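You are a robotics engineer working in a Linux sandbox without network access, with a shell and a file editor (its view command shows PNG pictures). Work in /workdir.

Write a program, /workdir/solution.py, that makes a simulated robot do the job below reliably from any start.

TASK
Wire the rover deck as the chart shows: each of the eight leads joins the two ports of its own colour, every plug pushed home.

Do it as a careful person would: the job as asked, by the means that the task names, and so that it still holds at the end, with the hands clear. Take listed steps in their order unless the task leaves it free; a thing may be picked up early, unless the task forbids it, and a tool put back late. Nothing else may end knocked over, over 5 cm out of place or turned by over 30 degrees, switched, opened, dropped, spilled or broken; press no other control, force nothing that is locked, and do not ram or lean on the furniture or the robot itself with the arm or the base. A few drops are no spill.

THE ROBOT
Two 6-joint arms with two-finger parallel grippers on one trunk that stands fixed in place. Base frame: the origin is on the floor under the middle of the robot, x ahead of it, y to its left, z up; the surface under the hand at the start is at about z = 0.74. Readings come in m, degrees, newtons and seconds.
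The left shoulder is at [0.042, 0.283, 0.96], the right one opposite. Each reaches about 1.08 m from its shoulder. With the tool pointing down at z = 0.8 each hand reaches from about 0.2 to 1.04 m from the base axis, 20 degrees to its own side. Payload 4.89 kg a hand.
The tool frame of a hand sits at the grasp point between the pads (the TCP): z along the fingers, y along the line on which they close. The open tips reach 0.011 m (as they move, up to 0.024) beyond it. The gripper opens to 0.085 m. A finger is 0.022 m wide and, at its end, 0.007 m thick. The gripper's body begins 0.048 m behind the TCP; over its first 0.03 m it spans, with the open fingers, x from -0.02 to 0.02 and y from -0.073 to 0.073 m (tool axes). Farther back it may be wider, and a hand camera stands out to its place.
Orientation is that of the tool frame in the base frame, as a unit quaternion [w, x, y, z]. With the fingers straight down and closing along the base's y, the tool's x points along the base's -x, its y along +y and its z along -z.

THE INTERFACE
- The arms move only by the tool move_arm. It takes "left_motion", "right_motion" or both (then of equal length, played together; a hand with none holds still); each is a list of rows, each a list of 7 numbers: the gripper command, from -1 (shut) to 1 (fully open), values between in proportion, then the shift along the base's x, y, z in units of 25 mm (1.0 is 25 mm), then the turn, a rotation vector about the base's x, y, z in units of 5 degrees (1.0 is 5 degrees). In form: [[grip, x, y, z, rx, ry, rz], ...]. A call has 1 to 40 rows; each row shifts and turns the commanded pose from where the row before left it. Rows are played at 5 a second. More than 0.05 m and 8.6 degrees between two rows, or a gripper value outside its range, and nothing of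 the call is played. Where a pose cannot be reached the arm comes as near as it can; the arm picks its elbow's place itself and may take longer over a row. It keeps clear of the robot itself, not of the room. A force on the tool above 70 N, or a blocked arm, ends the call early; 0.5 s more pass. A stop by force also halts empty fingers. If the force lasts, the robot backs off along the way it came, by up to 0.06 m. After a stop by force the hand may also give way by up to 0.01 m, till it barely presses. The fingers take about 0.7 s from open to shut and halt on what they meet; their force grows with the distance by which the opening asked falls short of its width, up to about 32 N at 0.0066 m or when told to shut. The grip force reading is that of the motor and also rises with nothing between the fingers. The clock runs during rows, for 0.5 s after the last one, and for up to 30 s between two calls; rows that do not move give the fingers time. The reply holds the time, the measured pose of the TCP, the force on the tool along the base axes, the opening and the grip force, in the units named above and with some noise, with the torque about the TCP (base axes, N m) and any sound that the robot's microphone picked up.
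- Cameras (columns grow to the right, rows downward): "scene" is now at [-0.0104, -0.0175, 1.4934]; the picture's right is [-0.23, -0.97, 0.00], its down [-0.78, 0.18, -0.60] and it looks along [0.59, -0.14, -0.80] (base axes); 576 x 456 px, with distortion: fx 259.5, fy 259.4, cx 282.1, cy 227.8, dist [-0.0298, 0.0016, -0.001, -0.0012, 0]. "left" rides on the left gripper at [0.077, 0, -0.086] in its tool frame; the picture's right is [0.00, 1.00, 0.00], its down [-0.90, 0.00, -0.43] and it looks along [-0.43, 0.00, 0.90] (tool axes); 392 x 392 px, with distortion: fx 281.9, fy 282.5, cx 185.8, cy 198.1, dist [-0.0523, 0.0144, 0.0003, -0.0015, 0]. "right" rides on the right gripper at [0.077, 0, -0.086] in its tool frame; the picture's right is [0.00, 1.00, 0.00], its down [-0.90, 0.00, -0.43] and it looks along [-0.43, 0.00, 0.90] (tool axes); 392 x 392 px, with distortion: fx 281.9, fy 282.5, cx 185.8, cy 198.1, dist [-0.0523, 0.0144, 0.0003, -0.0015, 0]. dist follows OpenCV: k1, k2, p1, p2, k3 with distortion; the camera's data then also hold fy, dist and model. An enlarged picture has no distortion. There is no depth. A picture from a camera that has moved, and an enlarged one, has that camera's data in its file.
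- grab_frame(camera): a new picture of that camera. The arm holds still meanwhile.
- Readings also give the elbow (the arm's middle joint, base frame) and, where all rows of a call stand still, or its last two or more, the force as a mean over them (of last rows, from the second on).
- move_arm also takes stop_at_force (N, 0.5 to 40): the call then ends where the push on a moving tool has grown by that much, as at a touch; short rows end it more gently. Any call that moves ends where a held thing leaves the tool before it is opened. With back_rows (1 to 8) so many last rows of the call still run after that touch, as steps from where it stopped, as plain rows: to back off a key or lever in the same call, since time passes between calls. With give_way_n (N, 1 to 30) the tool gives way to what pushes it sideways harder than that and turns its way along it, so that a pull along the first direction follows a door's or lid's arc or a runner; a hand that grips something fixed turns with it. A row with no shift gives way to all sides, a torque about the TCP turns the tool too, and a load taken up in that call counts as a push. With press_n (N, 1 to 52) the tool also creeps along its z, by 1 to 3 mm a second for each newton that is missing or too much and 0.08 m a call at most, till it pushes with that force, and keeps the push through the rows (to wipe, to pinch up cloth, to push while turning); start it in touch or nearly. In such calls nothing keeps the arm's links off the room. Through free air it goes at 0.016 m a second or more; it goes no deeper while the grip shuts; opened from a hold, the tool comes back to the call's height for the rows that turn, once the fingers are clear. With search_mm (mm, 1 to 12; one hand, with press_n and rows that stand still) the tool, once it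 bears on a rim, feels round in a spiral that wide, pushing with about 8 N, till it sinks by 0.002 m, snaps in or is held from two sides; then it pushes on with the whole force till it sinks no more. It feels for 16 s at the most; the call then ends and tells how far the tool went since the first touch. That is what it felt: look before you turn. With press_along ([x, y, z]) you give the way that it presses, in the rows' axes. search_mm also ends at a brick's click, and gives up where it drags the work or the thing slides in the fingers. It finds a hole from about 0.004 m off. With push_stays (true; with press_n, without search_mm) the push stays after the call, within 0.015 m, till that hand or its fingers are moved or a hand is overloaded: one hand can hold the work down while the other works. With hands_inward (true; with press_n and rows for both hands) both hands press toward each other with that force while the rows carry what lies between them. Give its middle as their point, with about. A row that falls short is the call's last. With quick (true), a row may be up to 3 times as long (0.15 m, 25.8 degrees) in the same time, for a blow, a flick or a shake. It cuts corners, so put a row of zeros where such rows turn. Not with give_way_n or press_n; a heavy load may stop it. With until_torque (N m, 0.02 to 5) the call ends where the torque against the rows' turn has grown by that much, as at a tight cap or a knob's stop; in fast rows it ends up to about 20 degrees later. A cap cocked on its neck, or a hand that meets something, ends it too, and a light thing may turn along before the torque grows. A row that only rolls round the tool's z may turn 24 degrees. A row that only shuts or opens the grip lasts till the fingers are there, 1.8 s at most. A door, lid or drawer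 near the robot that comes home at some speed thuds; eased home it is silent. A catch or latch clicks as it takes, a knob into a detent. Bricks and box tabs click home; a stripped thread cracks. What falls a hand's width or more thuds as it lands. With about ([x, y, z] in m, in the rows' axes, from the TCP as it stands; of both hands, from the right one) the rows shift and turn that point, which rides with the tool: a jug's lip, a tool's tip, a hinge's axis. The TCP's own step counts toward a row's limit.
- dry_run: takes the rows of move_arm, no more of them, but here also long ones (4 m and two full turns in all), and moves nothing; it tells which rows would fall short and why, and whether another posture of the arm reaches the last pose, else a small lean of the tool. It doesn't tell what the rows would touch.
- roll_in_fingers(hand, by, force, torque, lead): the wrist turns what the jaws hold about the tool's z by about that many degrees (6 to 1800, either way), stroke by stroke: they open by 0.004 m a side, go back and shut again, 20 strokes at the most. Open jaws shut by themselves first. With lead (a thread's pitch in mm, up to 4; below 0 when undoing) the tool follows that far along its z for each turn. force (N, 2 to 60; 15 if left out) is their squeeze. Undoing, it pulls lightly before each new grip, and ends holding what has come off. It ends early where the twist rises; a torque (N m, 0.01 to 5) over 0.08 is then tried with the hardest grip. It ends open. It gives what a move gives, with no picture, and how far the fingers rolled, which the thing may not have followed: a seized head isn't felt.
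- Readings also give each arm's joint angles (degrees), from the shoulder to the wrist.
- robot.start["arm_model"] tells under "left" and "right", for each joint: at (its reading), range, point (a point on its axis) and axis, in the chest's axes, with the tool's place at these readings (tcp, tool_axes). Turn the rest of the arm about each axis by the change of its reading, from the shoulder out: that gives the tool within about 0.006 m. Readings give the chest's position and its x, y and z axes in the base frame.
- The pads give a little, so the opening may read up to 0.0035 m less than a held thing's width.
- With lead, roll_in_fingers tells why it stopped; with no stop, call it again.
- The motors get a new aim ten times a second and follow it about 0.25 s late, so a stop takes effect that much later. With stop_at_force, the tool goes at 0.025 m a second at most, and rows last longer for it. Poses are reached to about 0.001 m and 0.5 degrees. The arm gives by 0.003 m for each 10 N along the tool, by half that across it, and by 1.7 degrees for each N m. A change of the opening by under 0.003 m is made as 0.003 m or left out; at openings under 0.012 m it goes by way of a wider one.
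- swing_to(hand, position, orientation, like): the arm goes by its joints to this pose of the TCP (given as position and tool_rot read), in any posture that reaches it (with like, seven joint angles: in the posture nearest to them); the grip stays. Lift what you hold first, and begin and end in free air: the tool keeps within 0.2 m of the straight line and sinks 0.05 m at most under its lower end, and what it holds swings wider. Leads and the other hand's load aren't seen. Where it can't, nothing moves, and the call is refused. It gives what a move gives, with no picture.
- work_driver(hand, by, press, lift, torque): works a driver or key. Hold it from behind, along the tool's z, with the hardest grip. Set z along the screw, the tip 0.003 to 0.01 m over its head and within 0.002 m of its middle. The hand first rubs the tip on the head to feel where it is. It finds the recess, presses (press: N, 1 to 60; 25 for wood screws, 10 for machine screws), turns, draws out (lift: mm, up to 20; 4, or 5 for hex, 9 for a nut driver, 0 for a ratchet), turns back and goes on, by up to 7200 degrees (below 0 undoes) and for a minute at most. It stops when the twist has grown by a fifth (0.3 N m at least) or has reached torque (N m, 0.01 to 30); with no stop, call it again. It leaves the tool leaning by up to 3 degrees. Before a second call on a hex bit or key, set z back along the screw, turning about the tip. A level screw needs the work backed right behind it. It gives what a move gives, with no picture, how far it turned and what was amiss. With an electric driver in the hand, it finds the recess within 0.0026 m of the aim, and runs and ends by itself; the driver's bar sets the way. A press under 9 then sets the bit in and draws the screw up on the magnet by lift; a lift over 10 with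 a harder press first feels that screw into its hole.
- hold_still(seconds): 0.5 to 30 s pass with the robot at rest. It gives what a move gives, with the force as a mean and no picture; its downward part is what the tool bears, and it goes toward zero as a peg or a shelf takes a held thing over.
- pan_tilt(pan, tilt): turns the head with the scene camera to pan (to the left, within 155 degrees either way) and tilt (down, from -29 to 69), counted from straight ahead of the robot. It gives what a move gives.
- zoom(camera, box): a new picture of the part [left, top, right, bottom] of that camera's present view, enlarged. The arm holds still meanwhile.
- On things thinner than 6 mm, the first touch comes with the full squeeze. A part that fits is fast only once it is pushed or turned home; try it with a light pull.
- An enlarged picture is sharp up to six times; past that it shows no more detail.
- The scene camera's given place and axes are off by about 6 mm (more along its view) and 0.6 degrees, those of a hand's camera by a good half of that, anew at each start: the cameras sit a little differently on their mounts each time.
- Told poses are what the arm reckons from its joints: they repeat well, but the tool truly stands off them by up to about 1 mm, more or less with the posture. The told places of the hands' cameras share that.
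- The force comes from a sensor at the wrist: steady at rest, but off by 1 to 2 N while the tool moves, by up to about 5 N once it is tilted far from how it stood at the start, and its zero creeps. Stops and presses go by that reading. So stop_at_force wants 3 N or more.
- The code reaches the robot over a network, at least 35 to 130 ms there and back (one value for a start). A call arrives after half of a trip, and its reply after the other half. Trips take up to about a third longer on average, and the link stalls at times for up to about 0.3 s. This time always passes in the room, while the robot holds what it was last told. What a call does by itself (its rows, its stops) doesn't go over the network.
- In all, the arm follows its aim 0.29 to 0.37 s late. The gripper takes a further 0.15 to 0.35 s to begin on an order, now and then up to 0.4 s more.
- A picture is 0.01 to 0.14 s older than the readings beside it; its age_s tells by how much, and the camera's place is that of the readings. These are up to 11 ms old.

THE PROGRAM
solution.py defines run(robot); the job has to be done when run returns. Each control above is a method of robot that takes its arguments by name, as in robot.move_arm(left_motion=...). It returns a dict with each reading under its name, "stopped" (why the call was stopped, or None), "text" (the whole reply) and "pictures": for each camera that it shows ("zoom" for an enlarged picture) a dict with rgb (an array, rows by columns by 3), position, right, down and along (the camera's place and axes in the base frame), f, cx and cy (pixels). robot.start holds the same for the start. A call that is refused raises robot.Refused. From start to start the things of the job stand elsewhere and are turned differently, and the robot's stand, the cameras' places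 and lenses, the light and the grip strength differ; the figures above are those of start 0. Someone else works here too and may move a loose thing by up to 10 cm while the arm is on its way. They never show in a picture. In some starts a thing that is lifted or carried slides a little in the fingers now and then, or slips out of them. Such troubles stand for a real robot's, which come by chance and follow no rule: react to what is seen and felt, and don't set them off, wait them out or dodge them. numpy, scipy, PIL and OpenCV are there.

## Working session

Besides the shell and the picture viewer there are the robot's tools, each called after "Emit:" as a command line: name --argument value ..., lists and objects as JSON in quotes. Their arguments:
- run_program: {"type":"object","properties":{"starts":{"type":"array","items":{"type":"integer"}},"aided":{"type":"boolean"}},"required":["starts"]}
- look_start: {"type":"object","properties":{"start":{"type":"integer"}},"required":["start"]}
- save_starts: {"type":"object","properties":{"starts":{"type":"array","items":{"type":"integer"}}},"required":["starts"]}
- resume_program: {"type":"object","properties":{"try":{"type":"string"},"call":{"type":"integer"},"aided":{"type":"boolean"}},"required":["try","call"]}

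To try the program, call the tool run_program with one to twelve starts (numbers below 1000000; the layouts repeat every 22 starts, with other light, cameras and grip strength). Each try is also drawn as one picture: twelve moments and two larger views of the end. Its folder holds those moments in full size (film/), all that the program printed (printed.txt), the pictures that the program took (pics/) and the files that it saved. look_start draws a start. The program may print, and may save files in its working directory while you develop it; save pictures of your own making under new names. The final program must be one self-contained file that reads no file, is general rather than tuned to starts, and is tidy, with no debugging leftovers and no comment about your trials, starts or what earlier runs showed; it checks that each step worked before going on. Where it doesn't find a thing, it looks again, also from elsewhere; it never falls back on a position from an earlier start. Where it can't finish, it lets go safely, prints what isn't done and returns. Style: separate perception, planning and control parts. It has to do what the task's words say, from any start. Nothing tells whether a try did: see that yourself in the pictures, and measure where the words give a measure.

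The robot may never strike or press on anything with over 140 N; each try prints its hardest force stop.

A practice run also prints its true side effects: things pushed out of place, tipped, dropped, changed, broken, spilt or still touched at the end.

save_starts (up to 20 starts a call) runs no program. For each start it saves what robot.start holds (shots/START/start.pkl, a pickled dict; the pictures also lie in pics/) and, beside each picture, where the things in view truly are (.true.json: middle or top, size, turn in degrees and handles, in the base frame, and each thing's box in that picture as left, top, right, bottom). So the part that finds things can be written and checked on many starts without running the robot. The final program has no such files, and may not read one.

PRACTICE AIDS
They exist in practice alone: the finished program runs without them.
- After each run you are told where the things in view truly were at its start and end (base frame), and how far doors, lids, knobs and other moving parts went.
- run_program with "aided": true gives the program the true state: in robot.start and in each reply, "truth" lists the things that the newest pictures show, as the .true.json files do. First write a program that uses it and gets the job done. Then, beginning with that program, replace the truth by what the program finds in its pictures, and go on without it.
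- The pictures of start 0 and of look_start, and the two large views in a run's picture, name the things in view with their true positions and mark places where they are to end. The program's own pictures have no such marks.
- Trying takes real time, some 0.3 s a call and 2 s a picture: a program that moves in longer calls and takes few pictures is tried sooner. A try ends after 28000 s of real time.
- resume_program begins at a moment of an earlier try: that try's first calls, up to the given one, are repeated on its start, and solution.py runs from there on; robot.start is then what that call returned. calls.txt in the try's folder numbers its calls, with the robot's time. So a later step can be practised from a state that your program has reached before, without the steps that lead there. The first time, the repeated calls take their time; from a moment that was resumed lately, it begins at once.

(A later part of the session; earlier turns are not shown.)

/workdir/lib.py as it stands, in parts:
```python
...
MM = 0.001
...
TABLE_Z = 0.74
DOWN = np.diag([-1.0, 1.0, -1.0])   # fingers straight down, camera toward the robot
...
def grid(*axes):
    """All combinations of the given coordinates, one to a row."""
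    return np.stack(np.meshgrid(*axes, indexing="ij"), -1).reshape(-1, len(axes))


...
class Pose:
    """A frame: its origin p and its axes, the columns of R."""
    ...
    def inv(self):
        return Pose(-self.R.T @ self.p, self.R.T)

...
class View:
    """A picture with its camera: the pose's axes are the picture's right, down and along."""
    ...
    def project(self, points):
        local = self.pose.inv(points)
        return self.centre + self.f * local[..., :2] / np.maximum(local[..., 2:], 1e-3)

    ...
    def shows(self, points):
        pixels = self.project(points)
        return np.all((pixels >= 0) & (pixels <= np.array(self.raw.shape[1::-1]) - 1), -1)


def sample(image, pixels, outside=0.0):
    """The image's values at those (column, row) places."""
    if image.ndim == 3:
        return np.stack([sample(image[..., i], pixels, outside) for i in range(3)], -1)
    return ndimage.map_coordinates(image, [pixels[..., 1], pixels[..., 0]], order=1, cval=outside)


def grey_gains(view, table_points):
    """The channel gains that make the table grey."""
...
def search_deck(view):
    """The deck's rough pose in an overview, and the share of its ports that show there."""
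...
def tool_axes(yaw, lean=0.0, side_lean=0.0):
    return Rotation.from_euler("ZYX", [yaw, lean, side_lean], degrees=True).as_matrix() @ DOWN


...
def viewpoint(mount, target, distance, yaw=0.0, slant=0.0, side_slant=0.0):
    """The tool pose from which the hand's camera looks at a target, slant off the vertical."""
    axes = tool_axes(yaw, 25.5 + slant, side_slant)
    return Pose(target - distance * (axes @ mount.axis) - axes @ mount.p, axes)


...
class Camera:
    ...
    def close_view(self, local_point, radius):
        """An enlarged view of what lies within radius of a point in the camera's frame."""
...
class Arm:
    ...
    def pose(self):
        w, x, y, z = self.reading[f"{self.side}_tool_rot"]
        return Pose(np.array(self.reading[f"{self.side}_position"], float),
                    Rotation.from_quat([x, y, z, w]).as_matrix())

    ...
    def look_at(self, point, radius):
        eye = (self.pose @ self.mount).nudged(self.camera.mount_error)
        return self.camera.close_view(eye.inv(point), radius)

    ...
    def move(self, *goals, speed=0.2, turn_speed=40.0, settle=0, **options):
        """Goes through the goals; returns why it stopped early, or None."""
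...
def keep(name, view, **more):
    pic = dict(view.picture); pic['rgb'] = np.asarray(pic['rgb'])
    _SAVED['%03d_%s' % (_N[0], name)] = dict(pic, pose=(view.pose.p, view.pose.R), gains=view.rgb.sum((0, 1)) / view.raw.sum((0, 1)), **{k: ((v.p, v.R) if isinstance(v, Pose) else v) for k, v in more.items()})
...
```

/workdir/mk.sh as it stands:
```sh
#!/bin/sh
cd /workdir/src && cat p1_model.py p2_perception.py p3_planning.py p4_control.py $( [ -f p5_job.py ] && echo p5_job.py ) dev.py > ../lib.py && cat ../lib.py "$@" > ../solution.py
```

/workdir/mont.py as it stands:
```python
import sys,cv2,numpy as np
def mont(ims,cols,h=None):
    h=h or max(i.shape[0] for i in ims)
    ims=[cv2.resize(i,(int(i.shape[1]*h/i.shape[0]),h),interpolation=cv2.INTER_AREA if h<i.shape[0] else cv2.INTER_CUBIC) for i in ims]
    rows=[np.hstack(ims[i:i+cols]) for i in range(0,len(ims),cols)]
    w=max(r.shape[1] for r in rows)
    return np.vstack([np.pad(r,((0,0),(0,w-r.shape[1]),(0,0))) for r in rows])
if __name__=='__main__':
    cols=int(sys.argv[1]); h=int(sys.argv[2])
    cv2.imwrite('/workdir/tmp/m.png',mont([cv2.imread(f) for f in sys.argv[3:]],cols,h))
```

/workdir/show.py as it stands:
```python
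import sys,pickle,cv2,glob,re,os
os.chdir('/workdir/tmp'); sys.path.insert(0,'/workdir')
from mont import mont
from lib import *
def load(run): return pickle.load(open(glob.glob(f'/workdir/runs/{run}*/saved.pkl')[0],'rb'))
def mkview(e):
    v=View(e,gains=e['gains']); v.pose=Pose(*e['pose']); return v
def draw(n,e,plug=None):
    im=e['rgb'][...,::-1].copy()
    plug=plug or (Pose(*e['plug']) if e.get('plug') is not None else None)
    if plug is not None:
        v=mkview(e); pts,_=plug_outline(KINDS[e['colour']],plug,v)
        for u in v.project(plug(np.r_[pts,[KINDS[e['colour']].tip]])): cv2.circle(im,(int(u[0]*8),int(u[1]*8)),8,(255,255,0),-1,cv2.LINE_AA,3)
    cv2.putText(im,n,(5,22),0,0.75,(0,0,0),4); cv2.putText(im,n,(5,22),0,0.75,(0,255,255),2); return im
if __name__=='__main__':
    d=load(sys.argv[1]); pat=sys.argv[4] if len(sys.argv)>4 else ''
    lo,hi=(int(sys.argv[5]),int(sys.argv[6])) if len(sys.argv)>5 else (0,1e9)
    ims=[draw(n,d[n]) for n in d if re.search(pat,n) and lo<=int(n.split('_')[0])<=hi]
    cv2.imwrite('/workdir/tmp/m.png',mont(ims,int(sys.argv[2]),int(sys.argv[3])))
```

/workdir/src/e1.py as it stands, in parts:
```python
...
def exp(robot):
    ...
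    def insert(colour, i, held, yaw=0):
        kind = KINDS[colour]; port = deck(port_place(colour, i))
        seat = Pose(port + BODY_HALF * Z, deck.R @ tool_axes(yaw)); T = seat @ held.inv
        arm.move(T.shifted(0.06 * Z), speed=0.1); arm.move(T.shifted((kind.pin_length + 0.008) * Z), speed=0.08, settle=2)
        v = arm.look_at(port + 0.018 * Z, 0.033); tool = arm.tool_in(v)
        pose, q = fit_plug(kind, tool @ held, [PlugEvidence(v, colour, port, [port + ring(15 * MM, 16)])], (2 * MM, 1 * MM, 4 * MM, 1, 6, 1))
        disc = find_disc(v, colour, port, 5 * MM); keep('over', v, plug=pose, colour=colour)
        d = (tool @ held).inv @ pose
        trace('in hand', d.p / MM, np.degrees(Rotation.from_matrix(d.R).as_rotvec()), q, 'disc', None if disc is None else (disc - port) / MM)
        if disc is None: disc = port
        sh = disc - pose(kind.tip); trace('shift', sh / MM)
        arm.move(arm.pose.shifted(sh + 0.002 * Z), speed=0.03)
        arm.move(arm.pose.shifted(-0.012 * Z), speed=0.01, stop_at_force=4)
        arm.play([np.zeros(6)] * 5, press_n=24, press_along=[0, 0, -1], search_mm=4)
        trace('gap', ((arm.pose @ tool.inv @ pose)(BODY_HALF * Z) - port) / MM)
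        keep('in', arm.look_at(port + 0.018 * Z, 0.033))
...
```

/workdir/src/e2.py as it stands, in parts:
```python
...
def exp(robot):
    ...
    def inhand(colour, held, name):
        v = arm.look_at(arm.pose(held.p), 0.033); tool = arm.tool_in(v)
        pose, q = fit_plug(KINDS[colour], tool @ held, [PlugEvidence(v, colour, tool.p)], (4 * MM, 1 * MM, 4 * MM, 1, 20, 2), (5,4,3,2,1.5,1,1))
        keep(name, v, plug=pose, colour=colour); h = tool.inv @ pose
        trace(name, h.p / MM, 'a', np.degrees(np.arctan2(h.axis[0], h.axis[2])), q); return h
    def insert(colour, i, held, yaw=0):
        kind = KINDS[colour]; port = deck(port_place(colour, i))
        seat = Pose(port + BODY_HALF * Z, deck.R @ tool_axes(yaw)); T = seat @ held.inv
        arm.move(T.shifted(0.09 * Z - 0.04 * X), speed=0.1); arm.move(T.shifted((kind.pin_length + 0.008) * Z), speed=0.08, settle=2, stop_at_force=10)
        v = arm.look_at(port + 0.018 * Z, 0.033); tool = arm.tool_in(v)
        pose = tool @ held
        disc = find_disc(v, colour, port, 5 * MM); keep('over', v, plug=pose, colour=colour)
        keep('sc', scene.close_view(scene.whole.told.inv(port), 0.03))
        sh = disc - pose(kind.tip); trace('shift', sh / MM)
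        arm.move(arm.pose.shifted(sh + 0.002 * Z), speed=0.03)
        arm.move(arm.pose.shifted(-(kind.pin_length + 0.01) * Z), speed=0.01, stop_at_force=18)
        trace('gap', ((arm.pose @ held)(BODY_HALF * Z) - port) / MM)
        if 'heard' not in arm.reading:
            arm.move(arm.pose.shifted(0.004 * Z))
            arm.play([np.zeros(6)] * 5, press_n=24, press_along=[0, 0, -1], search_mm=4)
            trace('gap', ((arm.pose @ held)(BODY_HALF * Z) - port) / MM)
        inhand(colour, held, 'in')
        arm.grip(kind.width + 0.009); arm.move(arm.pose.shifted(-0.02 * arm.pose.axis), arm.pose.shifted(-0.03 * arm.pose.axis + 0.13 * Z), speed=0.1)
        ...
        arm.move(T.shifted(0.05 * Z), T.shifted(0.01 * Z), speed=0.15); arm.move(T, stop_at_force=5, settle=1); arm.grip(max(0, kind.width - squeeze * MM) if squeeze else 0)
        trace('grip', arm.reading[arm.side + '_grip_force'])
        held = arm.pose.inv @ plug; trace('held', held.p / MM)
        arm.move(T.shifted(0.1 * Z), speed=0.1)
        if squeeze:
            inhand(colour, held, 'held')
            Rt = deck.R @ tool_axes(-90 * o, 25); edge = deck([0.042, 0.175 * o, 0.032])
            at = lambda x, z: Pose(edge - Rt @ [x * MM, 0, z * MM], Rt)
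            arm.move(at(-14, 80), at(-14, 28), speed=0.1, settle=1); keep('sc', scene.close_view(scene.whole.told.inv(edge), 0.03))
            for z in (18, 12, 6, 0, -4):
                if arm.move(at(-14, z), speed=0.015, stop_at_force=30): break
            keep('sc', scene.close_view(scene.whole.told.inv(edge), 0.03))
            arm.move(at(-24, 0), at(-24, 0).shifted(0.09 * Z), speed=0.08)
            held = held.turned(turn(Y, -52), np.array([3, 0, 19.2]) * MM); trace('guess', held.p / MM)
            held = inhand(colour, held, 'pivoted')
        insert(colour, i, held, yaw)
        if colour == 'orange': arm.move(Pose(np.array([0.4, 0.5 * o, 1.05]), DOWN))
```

View /workdir/tmp/m.png

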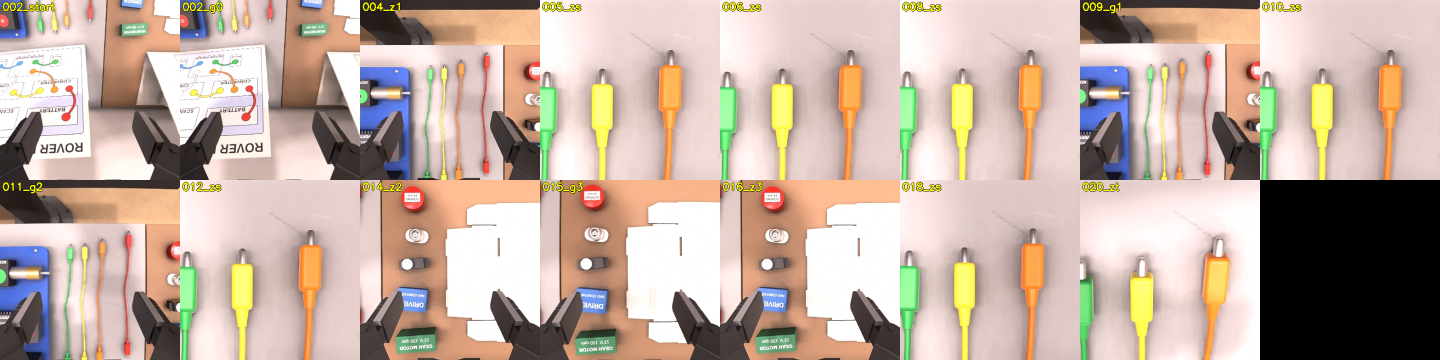

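Emit:
save_starts --starts '[22,23,24,25,26,27,28,29,30,31,32,33,34,35,36,37,38,39,52,74]'

```text
shots/22: start.pkl, pics/000_scene.true.json, pics/000_right.true.json, pics/000_left.true.json
shots/23: start.pkl, pics/000_scene.true.json, pics/000_right.true.json, pics/000_left.true.json
shots/24: start.pkl, pics/000_scene.true.json, pics/000_right.true.json, pics/000_left.true.json
shots/25: start.pkl, pics/000_scene.true.json, pics/000_right.true.json, pics/000_left.true.json
shots/26: start.pkl, pics/000_scene.true.json, pics/000_right.true.json, pics/000_left.true.json
shots/27: start.pkl, pics/000_scene.true.json, pics/000_right.true.json, pics/000_left.true.json
shots/28: start.pkl, pics/000_scene.true.json, pics/000_right.true.json, pics/000_left.true.json
shots/29: start.pkl, pics/000_scene.true.json, pics/000_right.true.json, pics/000_left.true.json
shots/30: start.pkl, pics/000_scene.true.json, pics/000_right.true.json, pics/000_left.true.json
shots/31: start.pkl, pics/000_scene.true.json, pics/000_right.true.json, pics/000_left.true.json
shots/32: start.pkl, pics/000_scene.true.json, pics/000_right.true.json, pics/000_left.true.json
shots/33: start.pkl, pics/000_scene.true.json, pics/000_right.true.json, pics/000_left.true.json
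shots/34: start.pkl, pics/000_scene.true.json, pics/000_right.true.json, pics/000_left.true.json
shots/35: start.pkl, pics/000_scene.true.json, pics/000_right.true.json, pics/000_left.true.json
shots/36: start.pkl, pics/000_scene.true.json, pics/000_right.true.json, pics/000_left.true.json
shots/37: start.pkl, pics/000_scene.true.json, pics/000_right.true.json, pics/000_left.true.json
shots/38: start.pkl, pics/000_scene.true.json, pics/000_right.true.json, pics/000_left.true.json
shots/39: start.pkl, pics/000_scene.true.json, pics/000_right.true.json, pics/000_left.true.json
shots/52: start.pkl, pics/000_scene.true.json, pics/000_right.true.json, pics/000_left.true.json
shots/74: start.pkl, pics/000_scene.true.json, pics/000_right.true.json, pics/000_left.true.json
```

```bash
cd /workdir && cat > t_exp.py <<'EOF'
from lib import *
import glob
from mont import mont
ims=[]
for s in sorted(int(p.split('/')[1]) for p in glob.glob('shots/*')):
    d=pickle.load(open(f'shots/{s}/start.pkl','rb')); v=View(d['pictures']['scene'])
    g=grey_gains(v, grid(np.arange(.35,.8,.02), np.arange(-.5,.4,.02), [TABLE_Z])); v=View(v.picture,gains=g)
    deck,q=search_deck(v); P=deck(grid(np.arange(-70, 400, 15), np.r_[-320:-200:15, 210:330:15], [0]) * MM); o=[]
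    for c in ('scene','left','right'):
        v=View(d['pictures'][c]); p=P[v.shows(P)]
        o.append(int(255*np.percentile(sample(v.raw,v.project(p)).mean(1),70)) if len(p)>10 else -1)
        if c!='scene' and s<20: ims.append(d['pictures'][c]['rgb'][...,::-1])
    print(s,o,end='; ')
cv2.imwrite('tmp/m.png',mont(ims,10,160))
EOF
python3 t_exp.py
```

```text
0 [123, 140, 141]; 1 [135, 115, 114]; 2 [152, 134, 129]; 3 [184, 166, 186]; 4 [135, 138, 153]; 5 [121, 132, 118]; 6 [130, 128, 137]; 7 [158, 169, 160]; 8 [151, 254, 145]; 9 [120, 133, 125]; 10 [112, 124, 109]; 11 [144, 152, 132]; 12 [147, 162, 156]; 13 [137, 138, 148]; 14 [125, 120, 142]; 15 [131, 127, 123]; 16 [138, 130, 127]; 17 [121, 126, 128]; 18 [139, 123, 130]; 19 [129, 141, 141]; 22 [116, 142, 121]; 23 [116, 144, 104]; 24 [110, 117, 119]; 25 [141, 163, 138]; 26 [122, 105, 102]; 27 [149, 174, 178]; 28 [124, 121, 108]; 29 [121, 131, 122]; 30 [129, 153, 117]; 31 [139, 149, 150]; 32 [111, 101, 113]; 33 [124, 133, 132]; 34 [113, 115, 112]; 35 [133, 119, 139]; 36 [123, 120, 133]; 37 [119, 117, 113]; 38 [170, 176, 153]; 39 [132, 127, 117]; 52 [113, 144, 115]; 74 [127, 117, 110]; 
```

View /workdir/tmp/m.png

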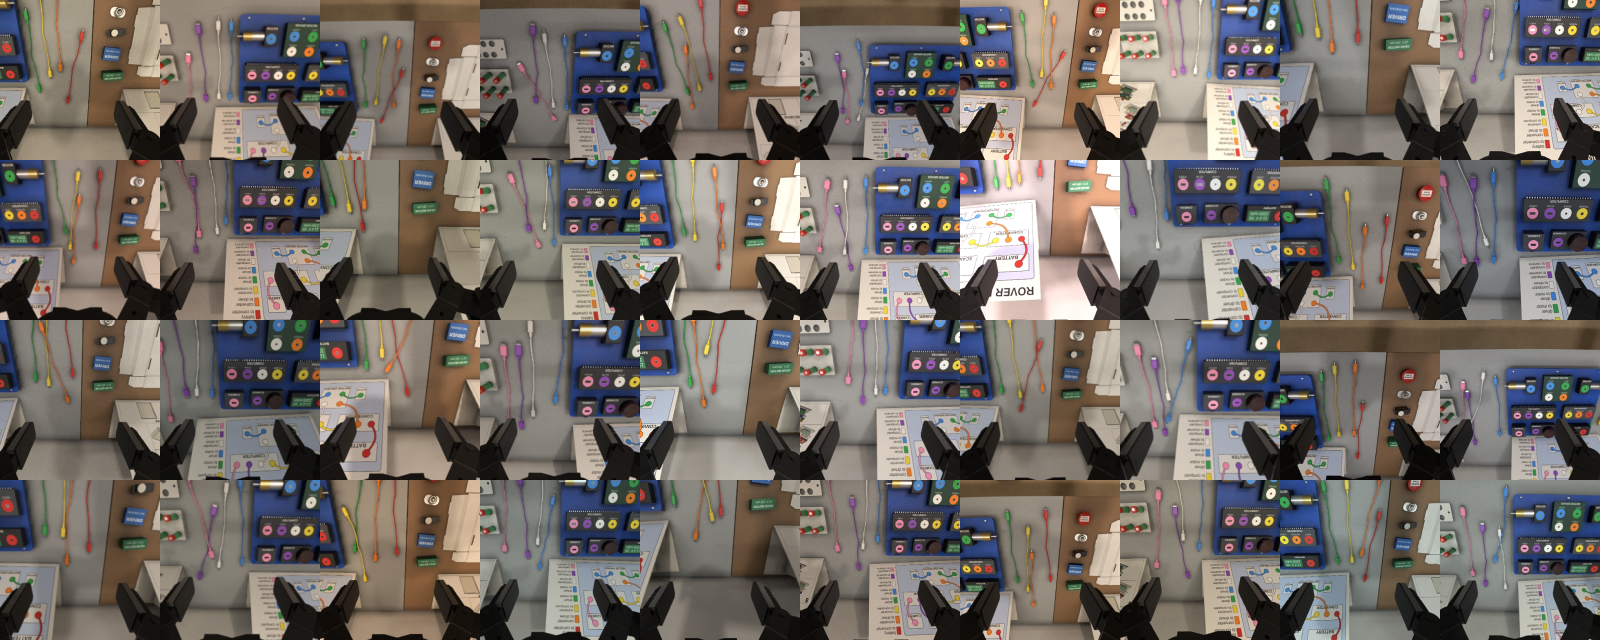

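```bash
cd /workdir && python3 - <<'EOF'
s=open('src/e2.py').read()
s=s.replace("; keep('sc', scene.close_view(scene.whole.told.inv(edge), 0.03))","").replace("            keep('sc', scene.close_view(scene.whole.told.inv(edge), 0.03))\n","            keep('sc', arm.look_at(arm.pose(held.p), 0.033))\n")
s=s.replace("        keep('sc', scene.close_view(scene.whole.told.inv(port), 0.03))\n","        if disc is None: disc = port\n")
s=s.replace("            held = inhand(colour, held, 'pivoted')\n","""            held = inhand(colour, held, 'pivoted')
            other = R if arm is L else L
            P = Pose(np.r_[deck([0.1, 0.2 * o, 0])[:2], 0.95], tool_axes(0, 0)); arm.move(P)
            other.move(viewpoint(other.mount, P.p, 0.4, 90 * o, -88), settle=1); keep('sc', other.look_at(P(held.p), 0.04), plug=arm.pose @ held, colour=colour)
            other.move(Pose(np.array([0.4, -0.5 * o, 1.05]), DOWN))
""")
open('src/e2.py','w').write(s)
EOF
./mk.sh e2.py
```

```text
(no output)
```

Emit:
run_program --starts '[30]' --aided true

```text
start 30: the program ran to its end; ended at 242 s after 138 calls; force stops 0; side effects: none; picture: runs/010_start30/film.png
truly, at the start (base frame, m): red lead middle [0.416, 0.423, 0.743]; red plug middle [0.293, 0.426, 0.746], turned -90.0 degrees; red plug middle [0.54, 0.425, 0.746], turned -90.0 degrees; orange lead middle [0.434, 0.361, 0.743]; orange plug middle [0.311, 0.366, 0.746], turned -91.0 degrees; orange plug middle [0.558, 0.36, 0.746], turned -91.0 degrees; yellow lead middle [0.445, 0.324, 0.743]; yellow plug middle [0.321, 0.326, 0.746], turned -90.0 degrees; yellow plug middle [0.569, 0.325, 0.746], turned -90.0 degrees; green lead middle [0.447, 0.287, 0.743]; green plug middle [0.323, 0.294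, 0.746], turned -92.0 degrees; green plug middle [0.57, 0.286, 0.746], turned -92.0 degrees; blue lead middle [0.445, -0.119, 0.743]; blue plug middle [0.321, -0.12, 0.746], turned -91.0 degrees; blue plug middle [0.569, -0.123, 0.746], turned -91.0 degrees; white lead middle [0.552, -0.16, 0.743]
truly, at the end (base frame, m): red lead middle [0.416, 0.423, 0.743]; red plug middle [0.293, 0.426, 0.746], turned -90.0 degrees; red plug middle [0.54, 0.425, 0.746], turned -90.0 degrees; orange lead middle [0.434, 0.361, 0.743]; orange plug middle [0.311, 0.366, 0.746], turned -91.0 degrees; orange plug middle [0.558, 0.36, 0.746], turned -91.0 degrees; yellow lead middle [0.501, 0.185, 0.827]; yellow plug middle [0.479, 0.135, 0.809], turned -140.0 degrees; yellow plug middle [0.479, 0.269, 0.758], turned 8.0 degrees; green lead middle [0.447, 0.287, 0.743]; green plug middle [0.323, 0.294, 0.746], turned -92.0 degrees; green plug middle [0.57, 0.286, 0.746], turned -92.0 degrees; blue lead middle [0.444, -0.119, 0.743]; blue plug middle [0.32, -0.12, 0.746], turned -91.0 degrees; white lead middle [0.44, -0.02, 0.799]; white plug middle [0.414, 0.071, 0.802], turned -100.0 degrees
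```

```bash
cd /workdir; cut -c1-170 runs/009*/log.txt | grep -v 'w [0-9.]* *$'; python3 show.py 009 7 250 '_(find|held|sc|piv|over|in)'
```

```text
cut: 'runs/009*/log.txt': No such file or directory
Traceback (most recent call last):
  File "/workdir/show.py", line 16, in <module>
    d=load(sys.argv[1]); pat=sys.argv[4] if len(sys.argv)>4 else ''
  File "/workdir/show.py", line 5, in load
    def load(run): return pickle.load(open(glob.glob(f'/workdir/runs/{run}*/saved.pkl')[0],'rb'))
                                           ~~~~~~~~~~~~~~~~~~~~~~~~~~~~~~~~~~~~~~~~~~~~^^^
IndexError: list index out of range
```

View /workdir/tmp/m.png

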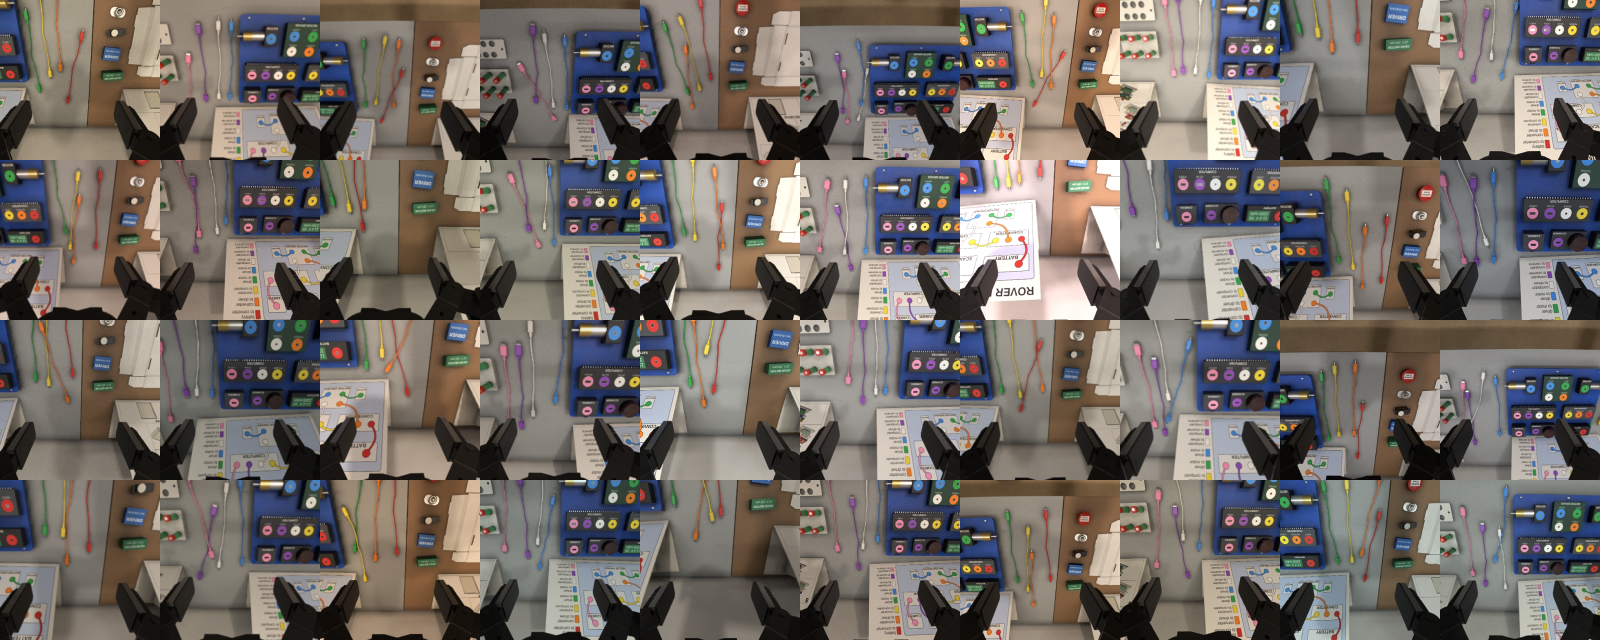

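```bash
cd /workdir && cut -c1-170 runs/010*/log.txt | grep -v 'w [0-9.]* *$'; python3 show.py 010 7 250 '_(find|held|sc|piv|over|in)'
```

```text
[2] [378.  76. 740.] 0.0 0.661
[13] fit_deck [15, 15, 16] 0.029 [-1.75  0.89 -1.43] [-0.21  0.08  0.04] [370.75  75.41 739.73] -0.043
[20] fit_deck [15, 15, 16] 0.039 [-0.4   1.44 -3.  ] [ 0.26 -0.04 -0.06] [371.36  75.03 741.65] 0.013
[23] [array([-51., 252.,   4.]), array([183., 250.,   4.]), array([  1., 133.,   4.])]
[26] yellow [-49.4 252.3   4.5] yaw 180 pitch 2 roll -0 1.0
[28]    mv l 40.8 2 [323.8 327.6 766.7] [-0.  0. -0.] F [-0.2  0.1  0.6] w 24.1 s  
[29] grip 14.2
[29] held [ 1.84 -0.3  18.84]
[31] held [ 1.47  0.35 17.27] a 113.379 0.83
[33]    mv l 49.7 4 [413.8 254.3 798.3] [-90.  25.  -0.] F [-0.1 -0.8  7.9] w 11.9 s  
[34]    mv l 51.0 3 [413.2 258.  790.2] [-90.  25.   0.] F [ 0.6 -0.1  8.5] w 11.9 s  
[35]    mv l 52.1 2 [413.4 260.7 785.2] [-90.  25.   0.] F [-0.2  1.4  7.7] w 11.9 s  
[36]    mv l 53.2 2 [413.4 262.7 779. ] [-90.  25.  -0.] F [0.2 1.1 6.9] w 11.9 s  
[37]    mv l 54.3 2 [413.5 265.  776.1] [-90.  25.  -0.] F [1.2 4.4 9.3] w 11.9 s  
[39] guess [ 2.57 -0.3  18.07]
[40] pivoted [ 2.23  0.51 19.64] a 48.077 1.0
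[46]    mv l 74.1 8 [470.3 145.1 840.4] [-49. -48.  -0.] F [-3.2 -0.2  1.6] w 11.9 s  
[47] shift [ 0.07  1.14 -8.62]
[49]    mv l 77.2 10 [470.5 146.5 830.1] [-49. -49.  -0.] F [-2.6 -0.1  0.6] w 11.9 s  row 7 (left hand): FORCE
[49] gap [0.17 1.59 6.78]
[51]    mv l 86.3 5 [472.7 143.6 818.4] [-50. -51.  -0.] F [-3.  -0.7  2.9] w 11.9 pps [[0.0027, -0.0027, -0.0097], 'snap'] row 5 (left hand): it sank and bears again, or
[51] gap [ 2.93 -2.11 -4.44]
[52] in [ 4.68  0.49 12.87] a 49.464 0.699
[56] [array([-62., 291.,   4.]), array([174., 286.,   4.]), array([-69., 446.,   4.])]
[59] orange [-60.4 291.6   4.7] yaw 179 pitch 2 roll -0 1.0
[61]    mv l 98.3 3 [312.6 367.1 809.6] [-1.  0. -0.] F [ 0.1 -0.3  0. ] w 24.5 s  
[62] grip 24.2
[62] held [ 1.15 -0.49 61.96]
[64] held [ 6.1  -1.14 64.31] a 93.554 0.156
[66]    mv l 106.8 4 [413.3 255.2 795.8] [-90.  25.   0.] F [0.6 1.7 1.3] w 0.0 s  
[67]    mv l 107.8 2 [413.3 257.9 790.3] [-90.  25.  -0.] F [0.  1.7 1.4] w 0.0 s  
[68]    mv l 108.9 2 [414.1 259.9 785.1] [-90.  25.  -0.] F [0.3 1.7 0.7] w 0.0 s  
[69]    mv l 110.2 3 [413.  262.8 780.2] [-90.  25.  -0.] F [-0.3  1.3  1.1] w 0.0 s  
[70]    mv l 111.4 2 [412.5 264.5 775.2] [-90.  25.   0.] F [0.  1.3 1.4] w 0.0 s  
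[72] guess [-31.84  -0.49  44.07]
[73] pivoted [-31.84  -0.49  44.07] a 37.542 0.0
[79]    mv l 127.6 8 [333.4 141.6 913.8] [-50. -37.  -0.] F [-2.1 -0.2  0.9] w 0.0 s  
[80] shift [ 39.59  -0.11 -80.83]
[82]    mv l 131.3 10 [333.3 141.6 913.9] [-50. -37.  -0.] F [-2.1 -0.4  1.5] w 0.0 s  
[82] gap [-38.82   0.48  89.65]
[84]    mv l 144.9 5 [333.1 141.6 911.8] [-50. -37.  -0.] F [-2.5 -0.5  1.1] w 0.0 pps  
[84] gap [-39.02   0.48  87.55]
[85] in [-31.84  -0.49  44.07] a 37.542 0.0
[90] [array([ -67., -306.,    6.]), array([ 171., -308.,    6.])]
[93] purple [ -64.9 -306.6    3.8] yaw -180 pitch 3 roll 5 1.0
[95]    mv r 158.2 2 [ 320.2 -231.   764.8] [ 0. 50. -0.] F [-0.1 -0.6  0.2] w 29.2 s  
[96] grip 32.2
[96] held [-6.4  -0.05 24.39]
[99]    mv r 172.0 8 [500.3 -18.  839.9] [180. -40.  -0.] F [ 0.4 -0.4  0. ] w 17.3 s  
[100] shift [-2.55 -2.23 -7.71]
[102]    mv r 175.8 10 [498.6 -19.6 824.6] [180. -40.  -0.] F [2.1 0.1 1.2] w 17.3 s ['snap'] row 10 (right hand): FORCE
[102] gap [-0.73 -0.61  1.35]
[103] in [ 3.77  0.8  15.42] a 29.419 0.892
[107] [array([ -32., -403.,    6.]), array([  13., -403.,    6.]), array([270., -79.,   6.]), array([ -10., -102.,    6.]), array([ 269., -506.,    6.]), array([  57., -2
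[110] white [  57.8 -230.5    3.8] yaw -176 pitch 2 roll -2 0.806
[112]    mv r 190.6 2 [ 429.6 -155.5  775.8] [4. 0. 1.] F [ 0.6 -1.1  2. ] w 22.7 s  row 1 (right hand): FORCE
[113] grip 3.5
[113] held [ 1.2   0.47 29.37]
[115] held [-3.09  0.52 28.18] a 87.409 0.217
[117]    mv r 200.3 5 [ 412.1 -106.4  792.3] [90. 25.  0.] F [ 1.7 -5.9  7. ] w 11.9 s  
[118]    mv r 201.4 2 [ 412.4 -106.6  791.5] [90. 25. -0.] F [-1.1 -5.8 16.4] w 11.9 s  
[119]    mv r 203.3 3 [ 413.5 -109.2  782.7] [90. 25. -0.] F [ 1.3 -2.1 14.5] w 11.9 s  
[120]    mv r 204.6 3 [ 413.  -110.6  778.6] [90. 25.  0.] F [ 3.7  2.1 16.6] w 11.9 s  
[121]    mv r 205.7 2 [ 414.3 -112.5  776.7] [90. 25.  1.] F [ 6.9  5.3 23.9] w 11.9 s  
[123] guess [-6.12  0.47 24.05]
[124] pivoted [-6.42  1.22 36.64] a 48.108 1.0
[130]    mv r 225.3 7 [389.   20.7 848. ] [ 57. -48.   2.] F [-1.   0.5 -0.1] w 11.9 s  
[131] shift [ 0.42  1.12 -7.15]
[133]    mv r 229.6 13 [389.2  21.1 823.7] [ 58. -49.   2.] F [-0.9 -2.7 10.3] w 11.9 s  
[133] gap [-0.27 -0.13 -2.29]
[135]    mv r 237.4 5 [389.4  18.  818. ] [ 58. -51.   2.] F [-1.1  0.6  1.8] w 11.9 pps [[-0.0004, -0.0039, -0.0057]] row 5 (right hand): it sank and bears again, or is 
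[135] gap [ 0.36 -1.94 -6.6 ]
[136] in [-10.84   1.45  33.56] a 57.109 0.151
[138] real time 229.061 cpu 4.577
```

View /workdir/tmp/m.png

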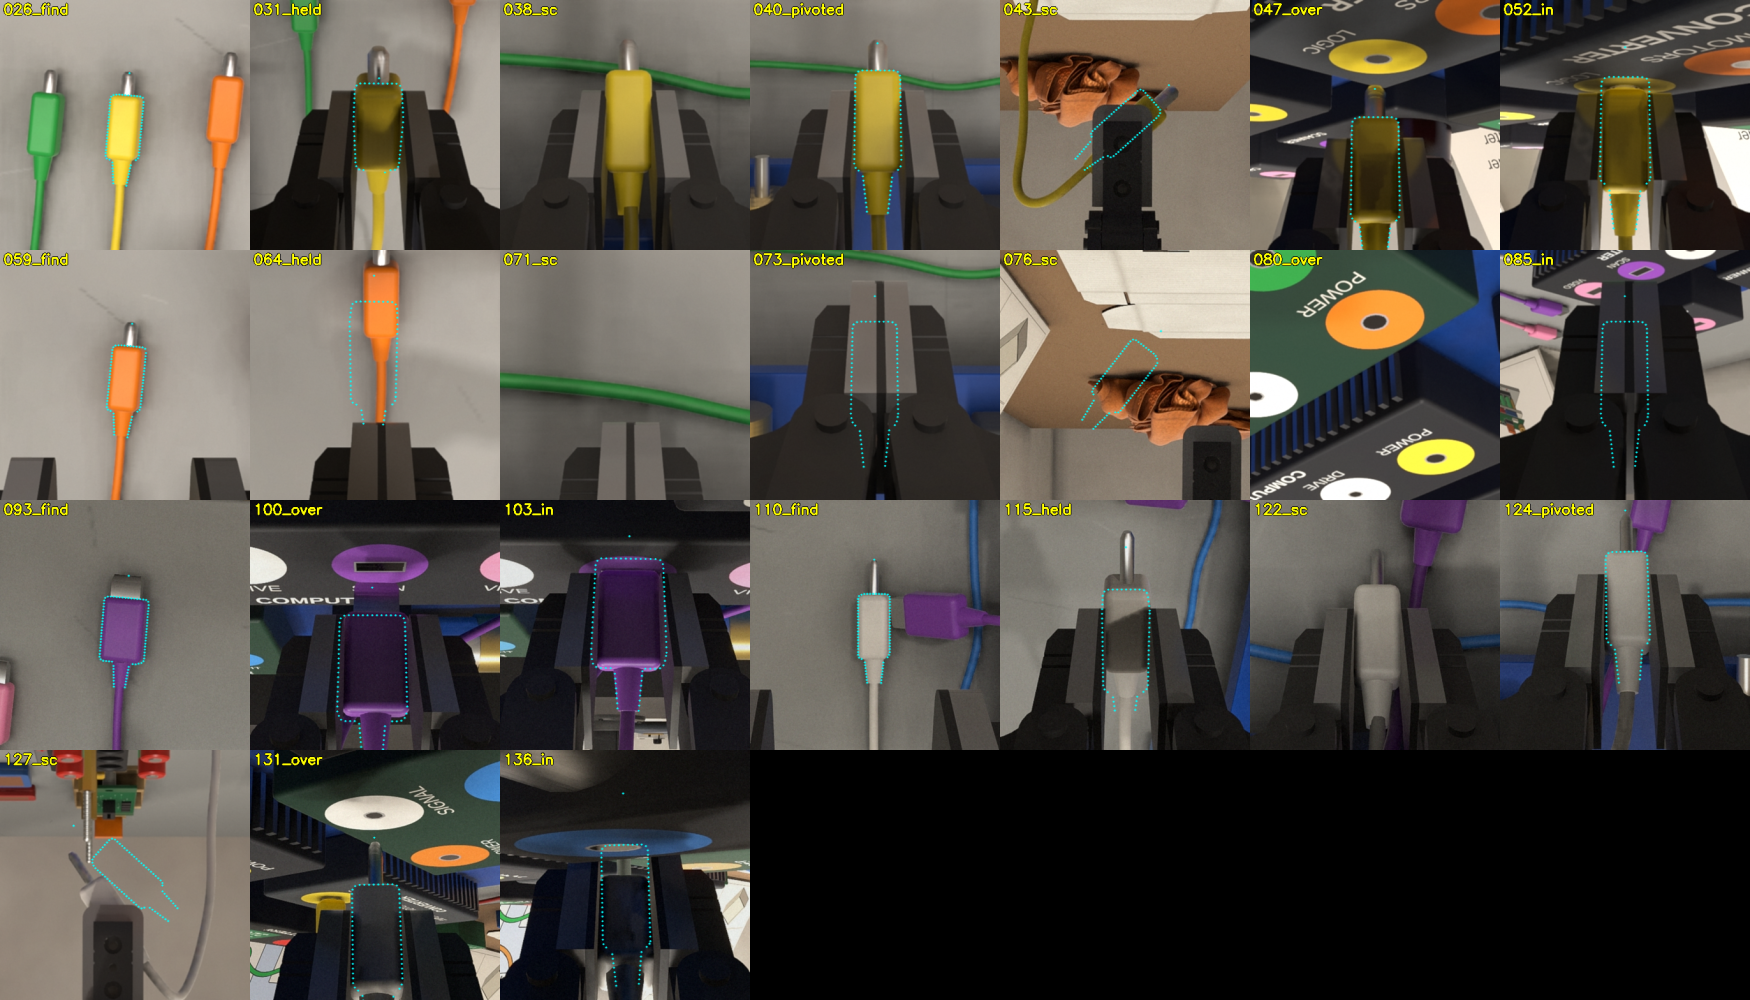

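```bash
cd /workdir && ls && cat src/p1_model.py && cat mk.sh
```

```text
base.py
col.py
lib.py
log.txt
mk.sh
mont.py
pics
runs
shots
show.py
solution.py
src
start0
t_deck.py
t_exp.py
tmp
tri.py
"""Wires the rover deck: each of the eight leads joins the two ports of its own colour.

The leads lie flat and the ports face up, so a plug is taken with the hand leaning over its
cable and is then stood on end. A plug that leaves no room for that is taken from above,
laid on a free strip of the deck and taken again there.

Parts: model (what the things are like), perception, planning, control, and the job itself.
Lengths are in metres and angles in degrees.
"""
from dataclasses import dataclass, replace

import cv2
import numpy as np
from scipy import ndimage
from scipy.optimize import least_squares
from scipy.spatial.transform import Rotation

# ======================================================================================
# Model
# ======================================================================================

MM = 0.001
X, Y, Z = np.eye(3)
TABLE_Z = 0.74
DOWN = np.diag([-1.0, 1.0, -1.0])   # fingers straight down, camera toward the robot


def turn(axis, degrees):
    return Rotation.from_rotvec(np.radians(degrees) * np.asarray(axis, float)).as_matrix()


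def unit(vector):
    return vector / np.maximum(np.linalg.norm(vector, axis=-1, keepdims=True), 1e-12)


def wrap(degrees):
    return (degrees + 180.0) % 360.0 - 180.0


def heading(vector):
    return np.degrees(np.arctan2(vector[1], vector[0]))


def angle_between(a, b):
    return np.degrees(np.arccos(np.clip(unit(a) @ unit(b), -1.0, 1.0)))


def ramp(value, low, high):
    return np.clip((value - low) / (high - low), 0.0, 1.0)


def grid(*axes):
    """All combinations of the given coordinates, one to a row."""
    return np.stack(np.meshgrid(*axes, indexing="ij"), -1).reshape(-1, len(axes))


def ring(radius, count, z=0.0):
    angles = np.linspace(0, 2 * np.pi, count, endpoint=False)
    return np.c_[radius * np.cos(angles), radius * np.sin(angles), np.full(count, z)]


@dataclass(frozen=True, eq=False)
class Pose:
    """A frame: its origin p and its axes, the columns of R."""
    p: np.ndarray
    R: np.ndarray

    def __call__(self, points):
        return np.asarray(points) @ self.R.T + self.p

    def __matmul__(self, other):
        return Pose(self(other.p), self.R @ other.R)

    @property
    def inv(self):
        return Pose(-self.R.T @ self.p, self.R.T)

    @property
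    def axis(self):
        return self.R[:, 2]

    def shifted(self, shift):
        return Pose(self.p + shift, self.R)

    def turned(self, rotation, about):
        return Pose(about + rotation @ (self.p - about), rotation @ self.R)

    def nudged(self, step):
        """Moved by a shift and a rotation vector (radians), both in its own axes."""
        return self @ Pose(np.asarray(step[:3]), Rotation.from_rotvec(step[3:6]).as_matrix())


@dataclass(frozen=True)
class PlugKind:
    """A plug's frame sits in the middle of its body: z toward the pin, y across its width."""
    width: float
    thickness: float
    pin_length: float
    sleeve_radii: tuple

    @property
    def flat(self):
        return self.width > self.thickness

    @property
    def tip(self):
        return (BODY_HALF + self.pin_length) * Z


BODY_HALF = 13 * MM
SLEEVE_END = -24 * MM               # where the cable leaves the plug
CABLE_LENGTH = 0.205
BARREL = PlugKind(12 * MM, 12 * MM, 9 * MM, (4.0 * MM, 2.6 * MM))
JACK = PlugKind(12 * MM, 12 * MM, 14 * MM, (4.0 * MM, 2.8 * MM))
FLAT = PlugKind(17 * MM, 9 * MM, 9 * MM, (3.3 * MM, 2.2 * MM))
KINDS = {"red": BARREL, "orange": BARREL, "yellow": BARREL, "green": BARREL, "blue": BARREL,
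         "white": JACK, "purple": FLAT, "pink": FLAT}

# The deck's frame lies on the table midway between the motors' ports, x toward the battery.
# Its figures are in millimetres.
PORTS = {"red": ((108, 140, 54), (188, 135, 60)),
         "orange": ((108, 100, 54), (34, 26, 54)),
         "yellow": ((108, 60, 54), (108, -14, 56)),
         "green": ((0, 92, 62), (-7, 26, 54)),
         "blue": ((0, -92, 62), (-7, -26, 54)),
         "white": ((108, -54, 56), (34, -26, 54)),
         "purple": ((108, -94, 56), (188, -60, 52)),
         "pink": ((108, -136, 56), (190, -130, 62))}
PORT_RADIUS = 13.5 * MM             # of the coloured disc around the socket
DECK_MIDDLE = np.array([84, 0, 54]) * MM


def port_place(colour, index):
    return np.array(PORTS[colour][index]) * MM


ALL_PORTS = [(colour, index) for colour in PORTS for index in (0, 1)]


#!/bin/sh
cd /workdir/src && cat p1_model.py p2_perception.py p3_planning.py p4_control.py $( [ -f p5_job.py ] && echo p5_job.py ) dev.py > ../lib.py && cat ../lib.py "$@" > ../solution.py
```

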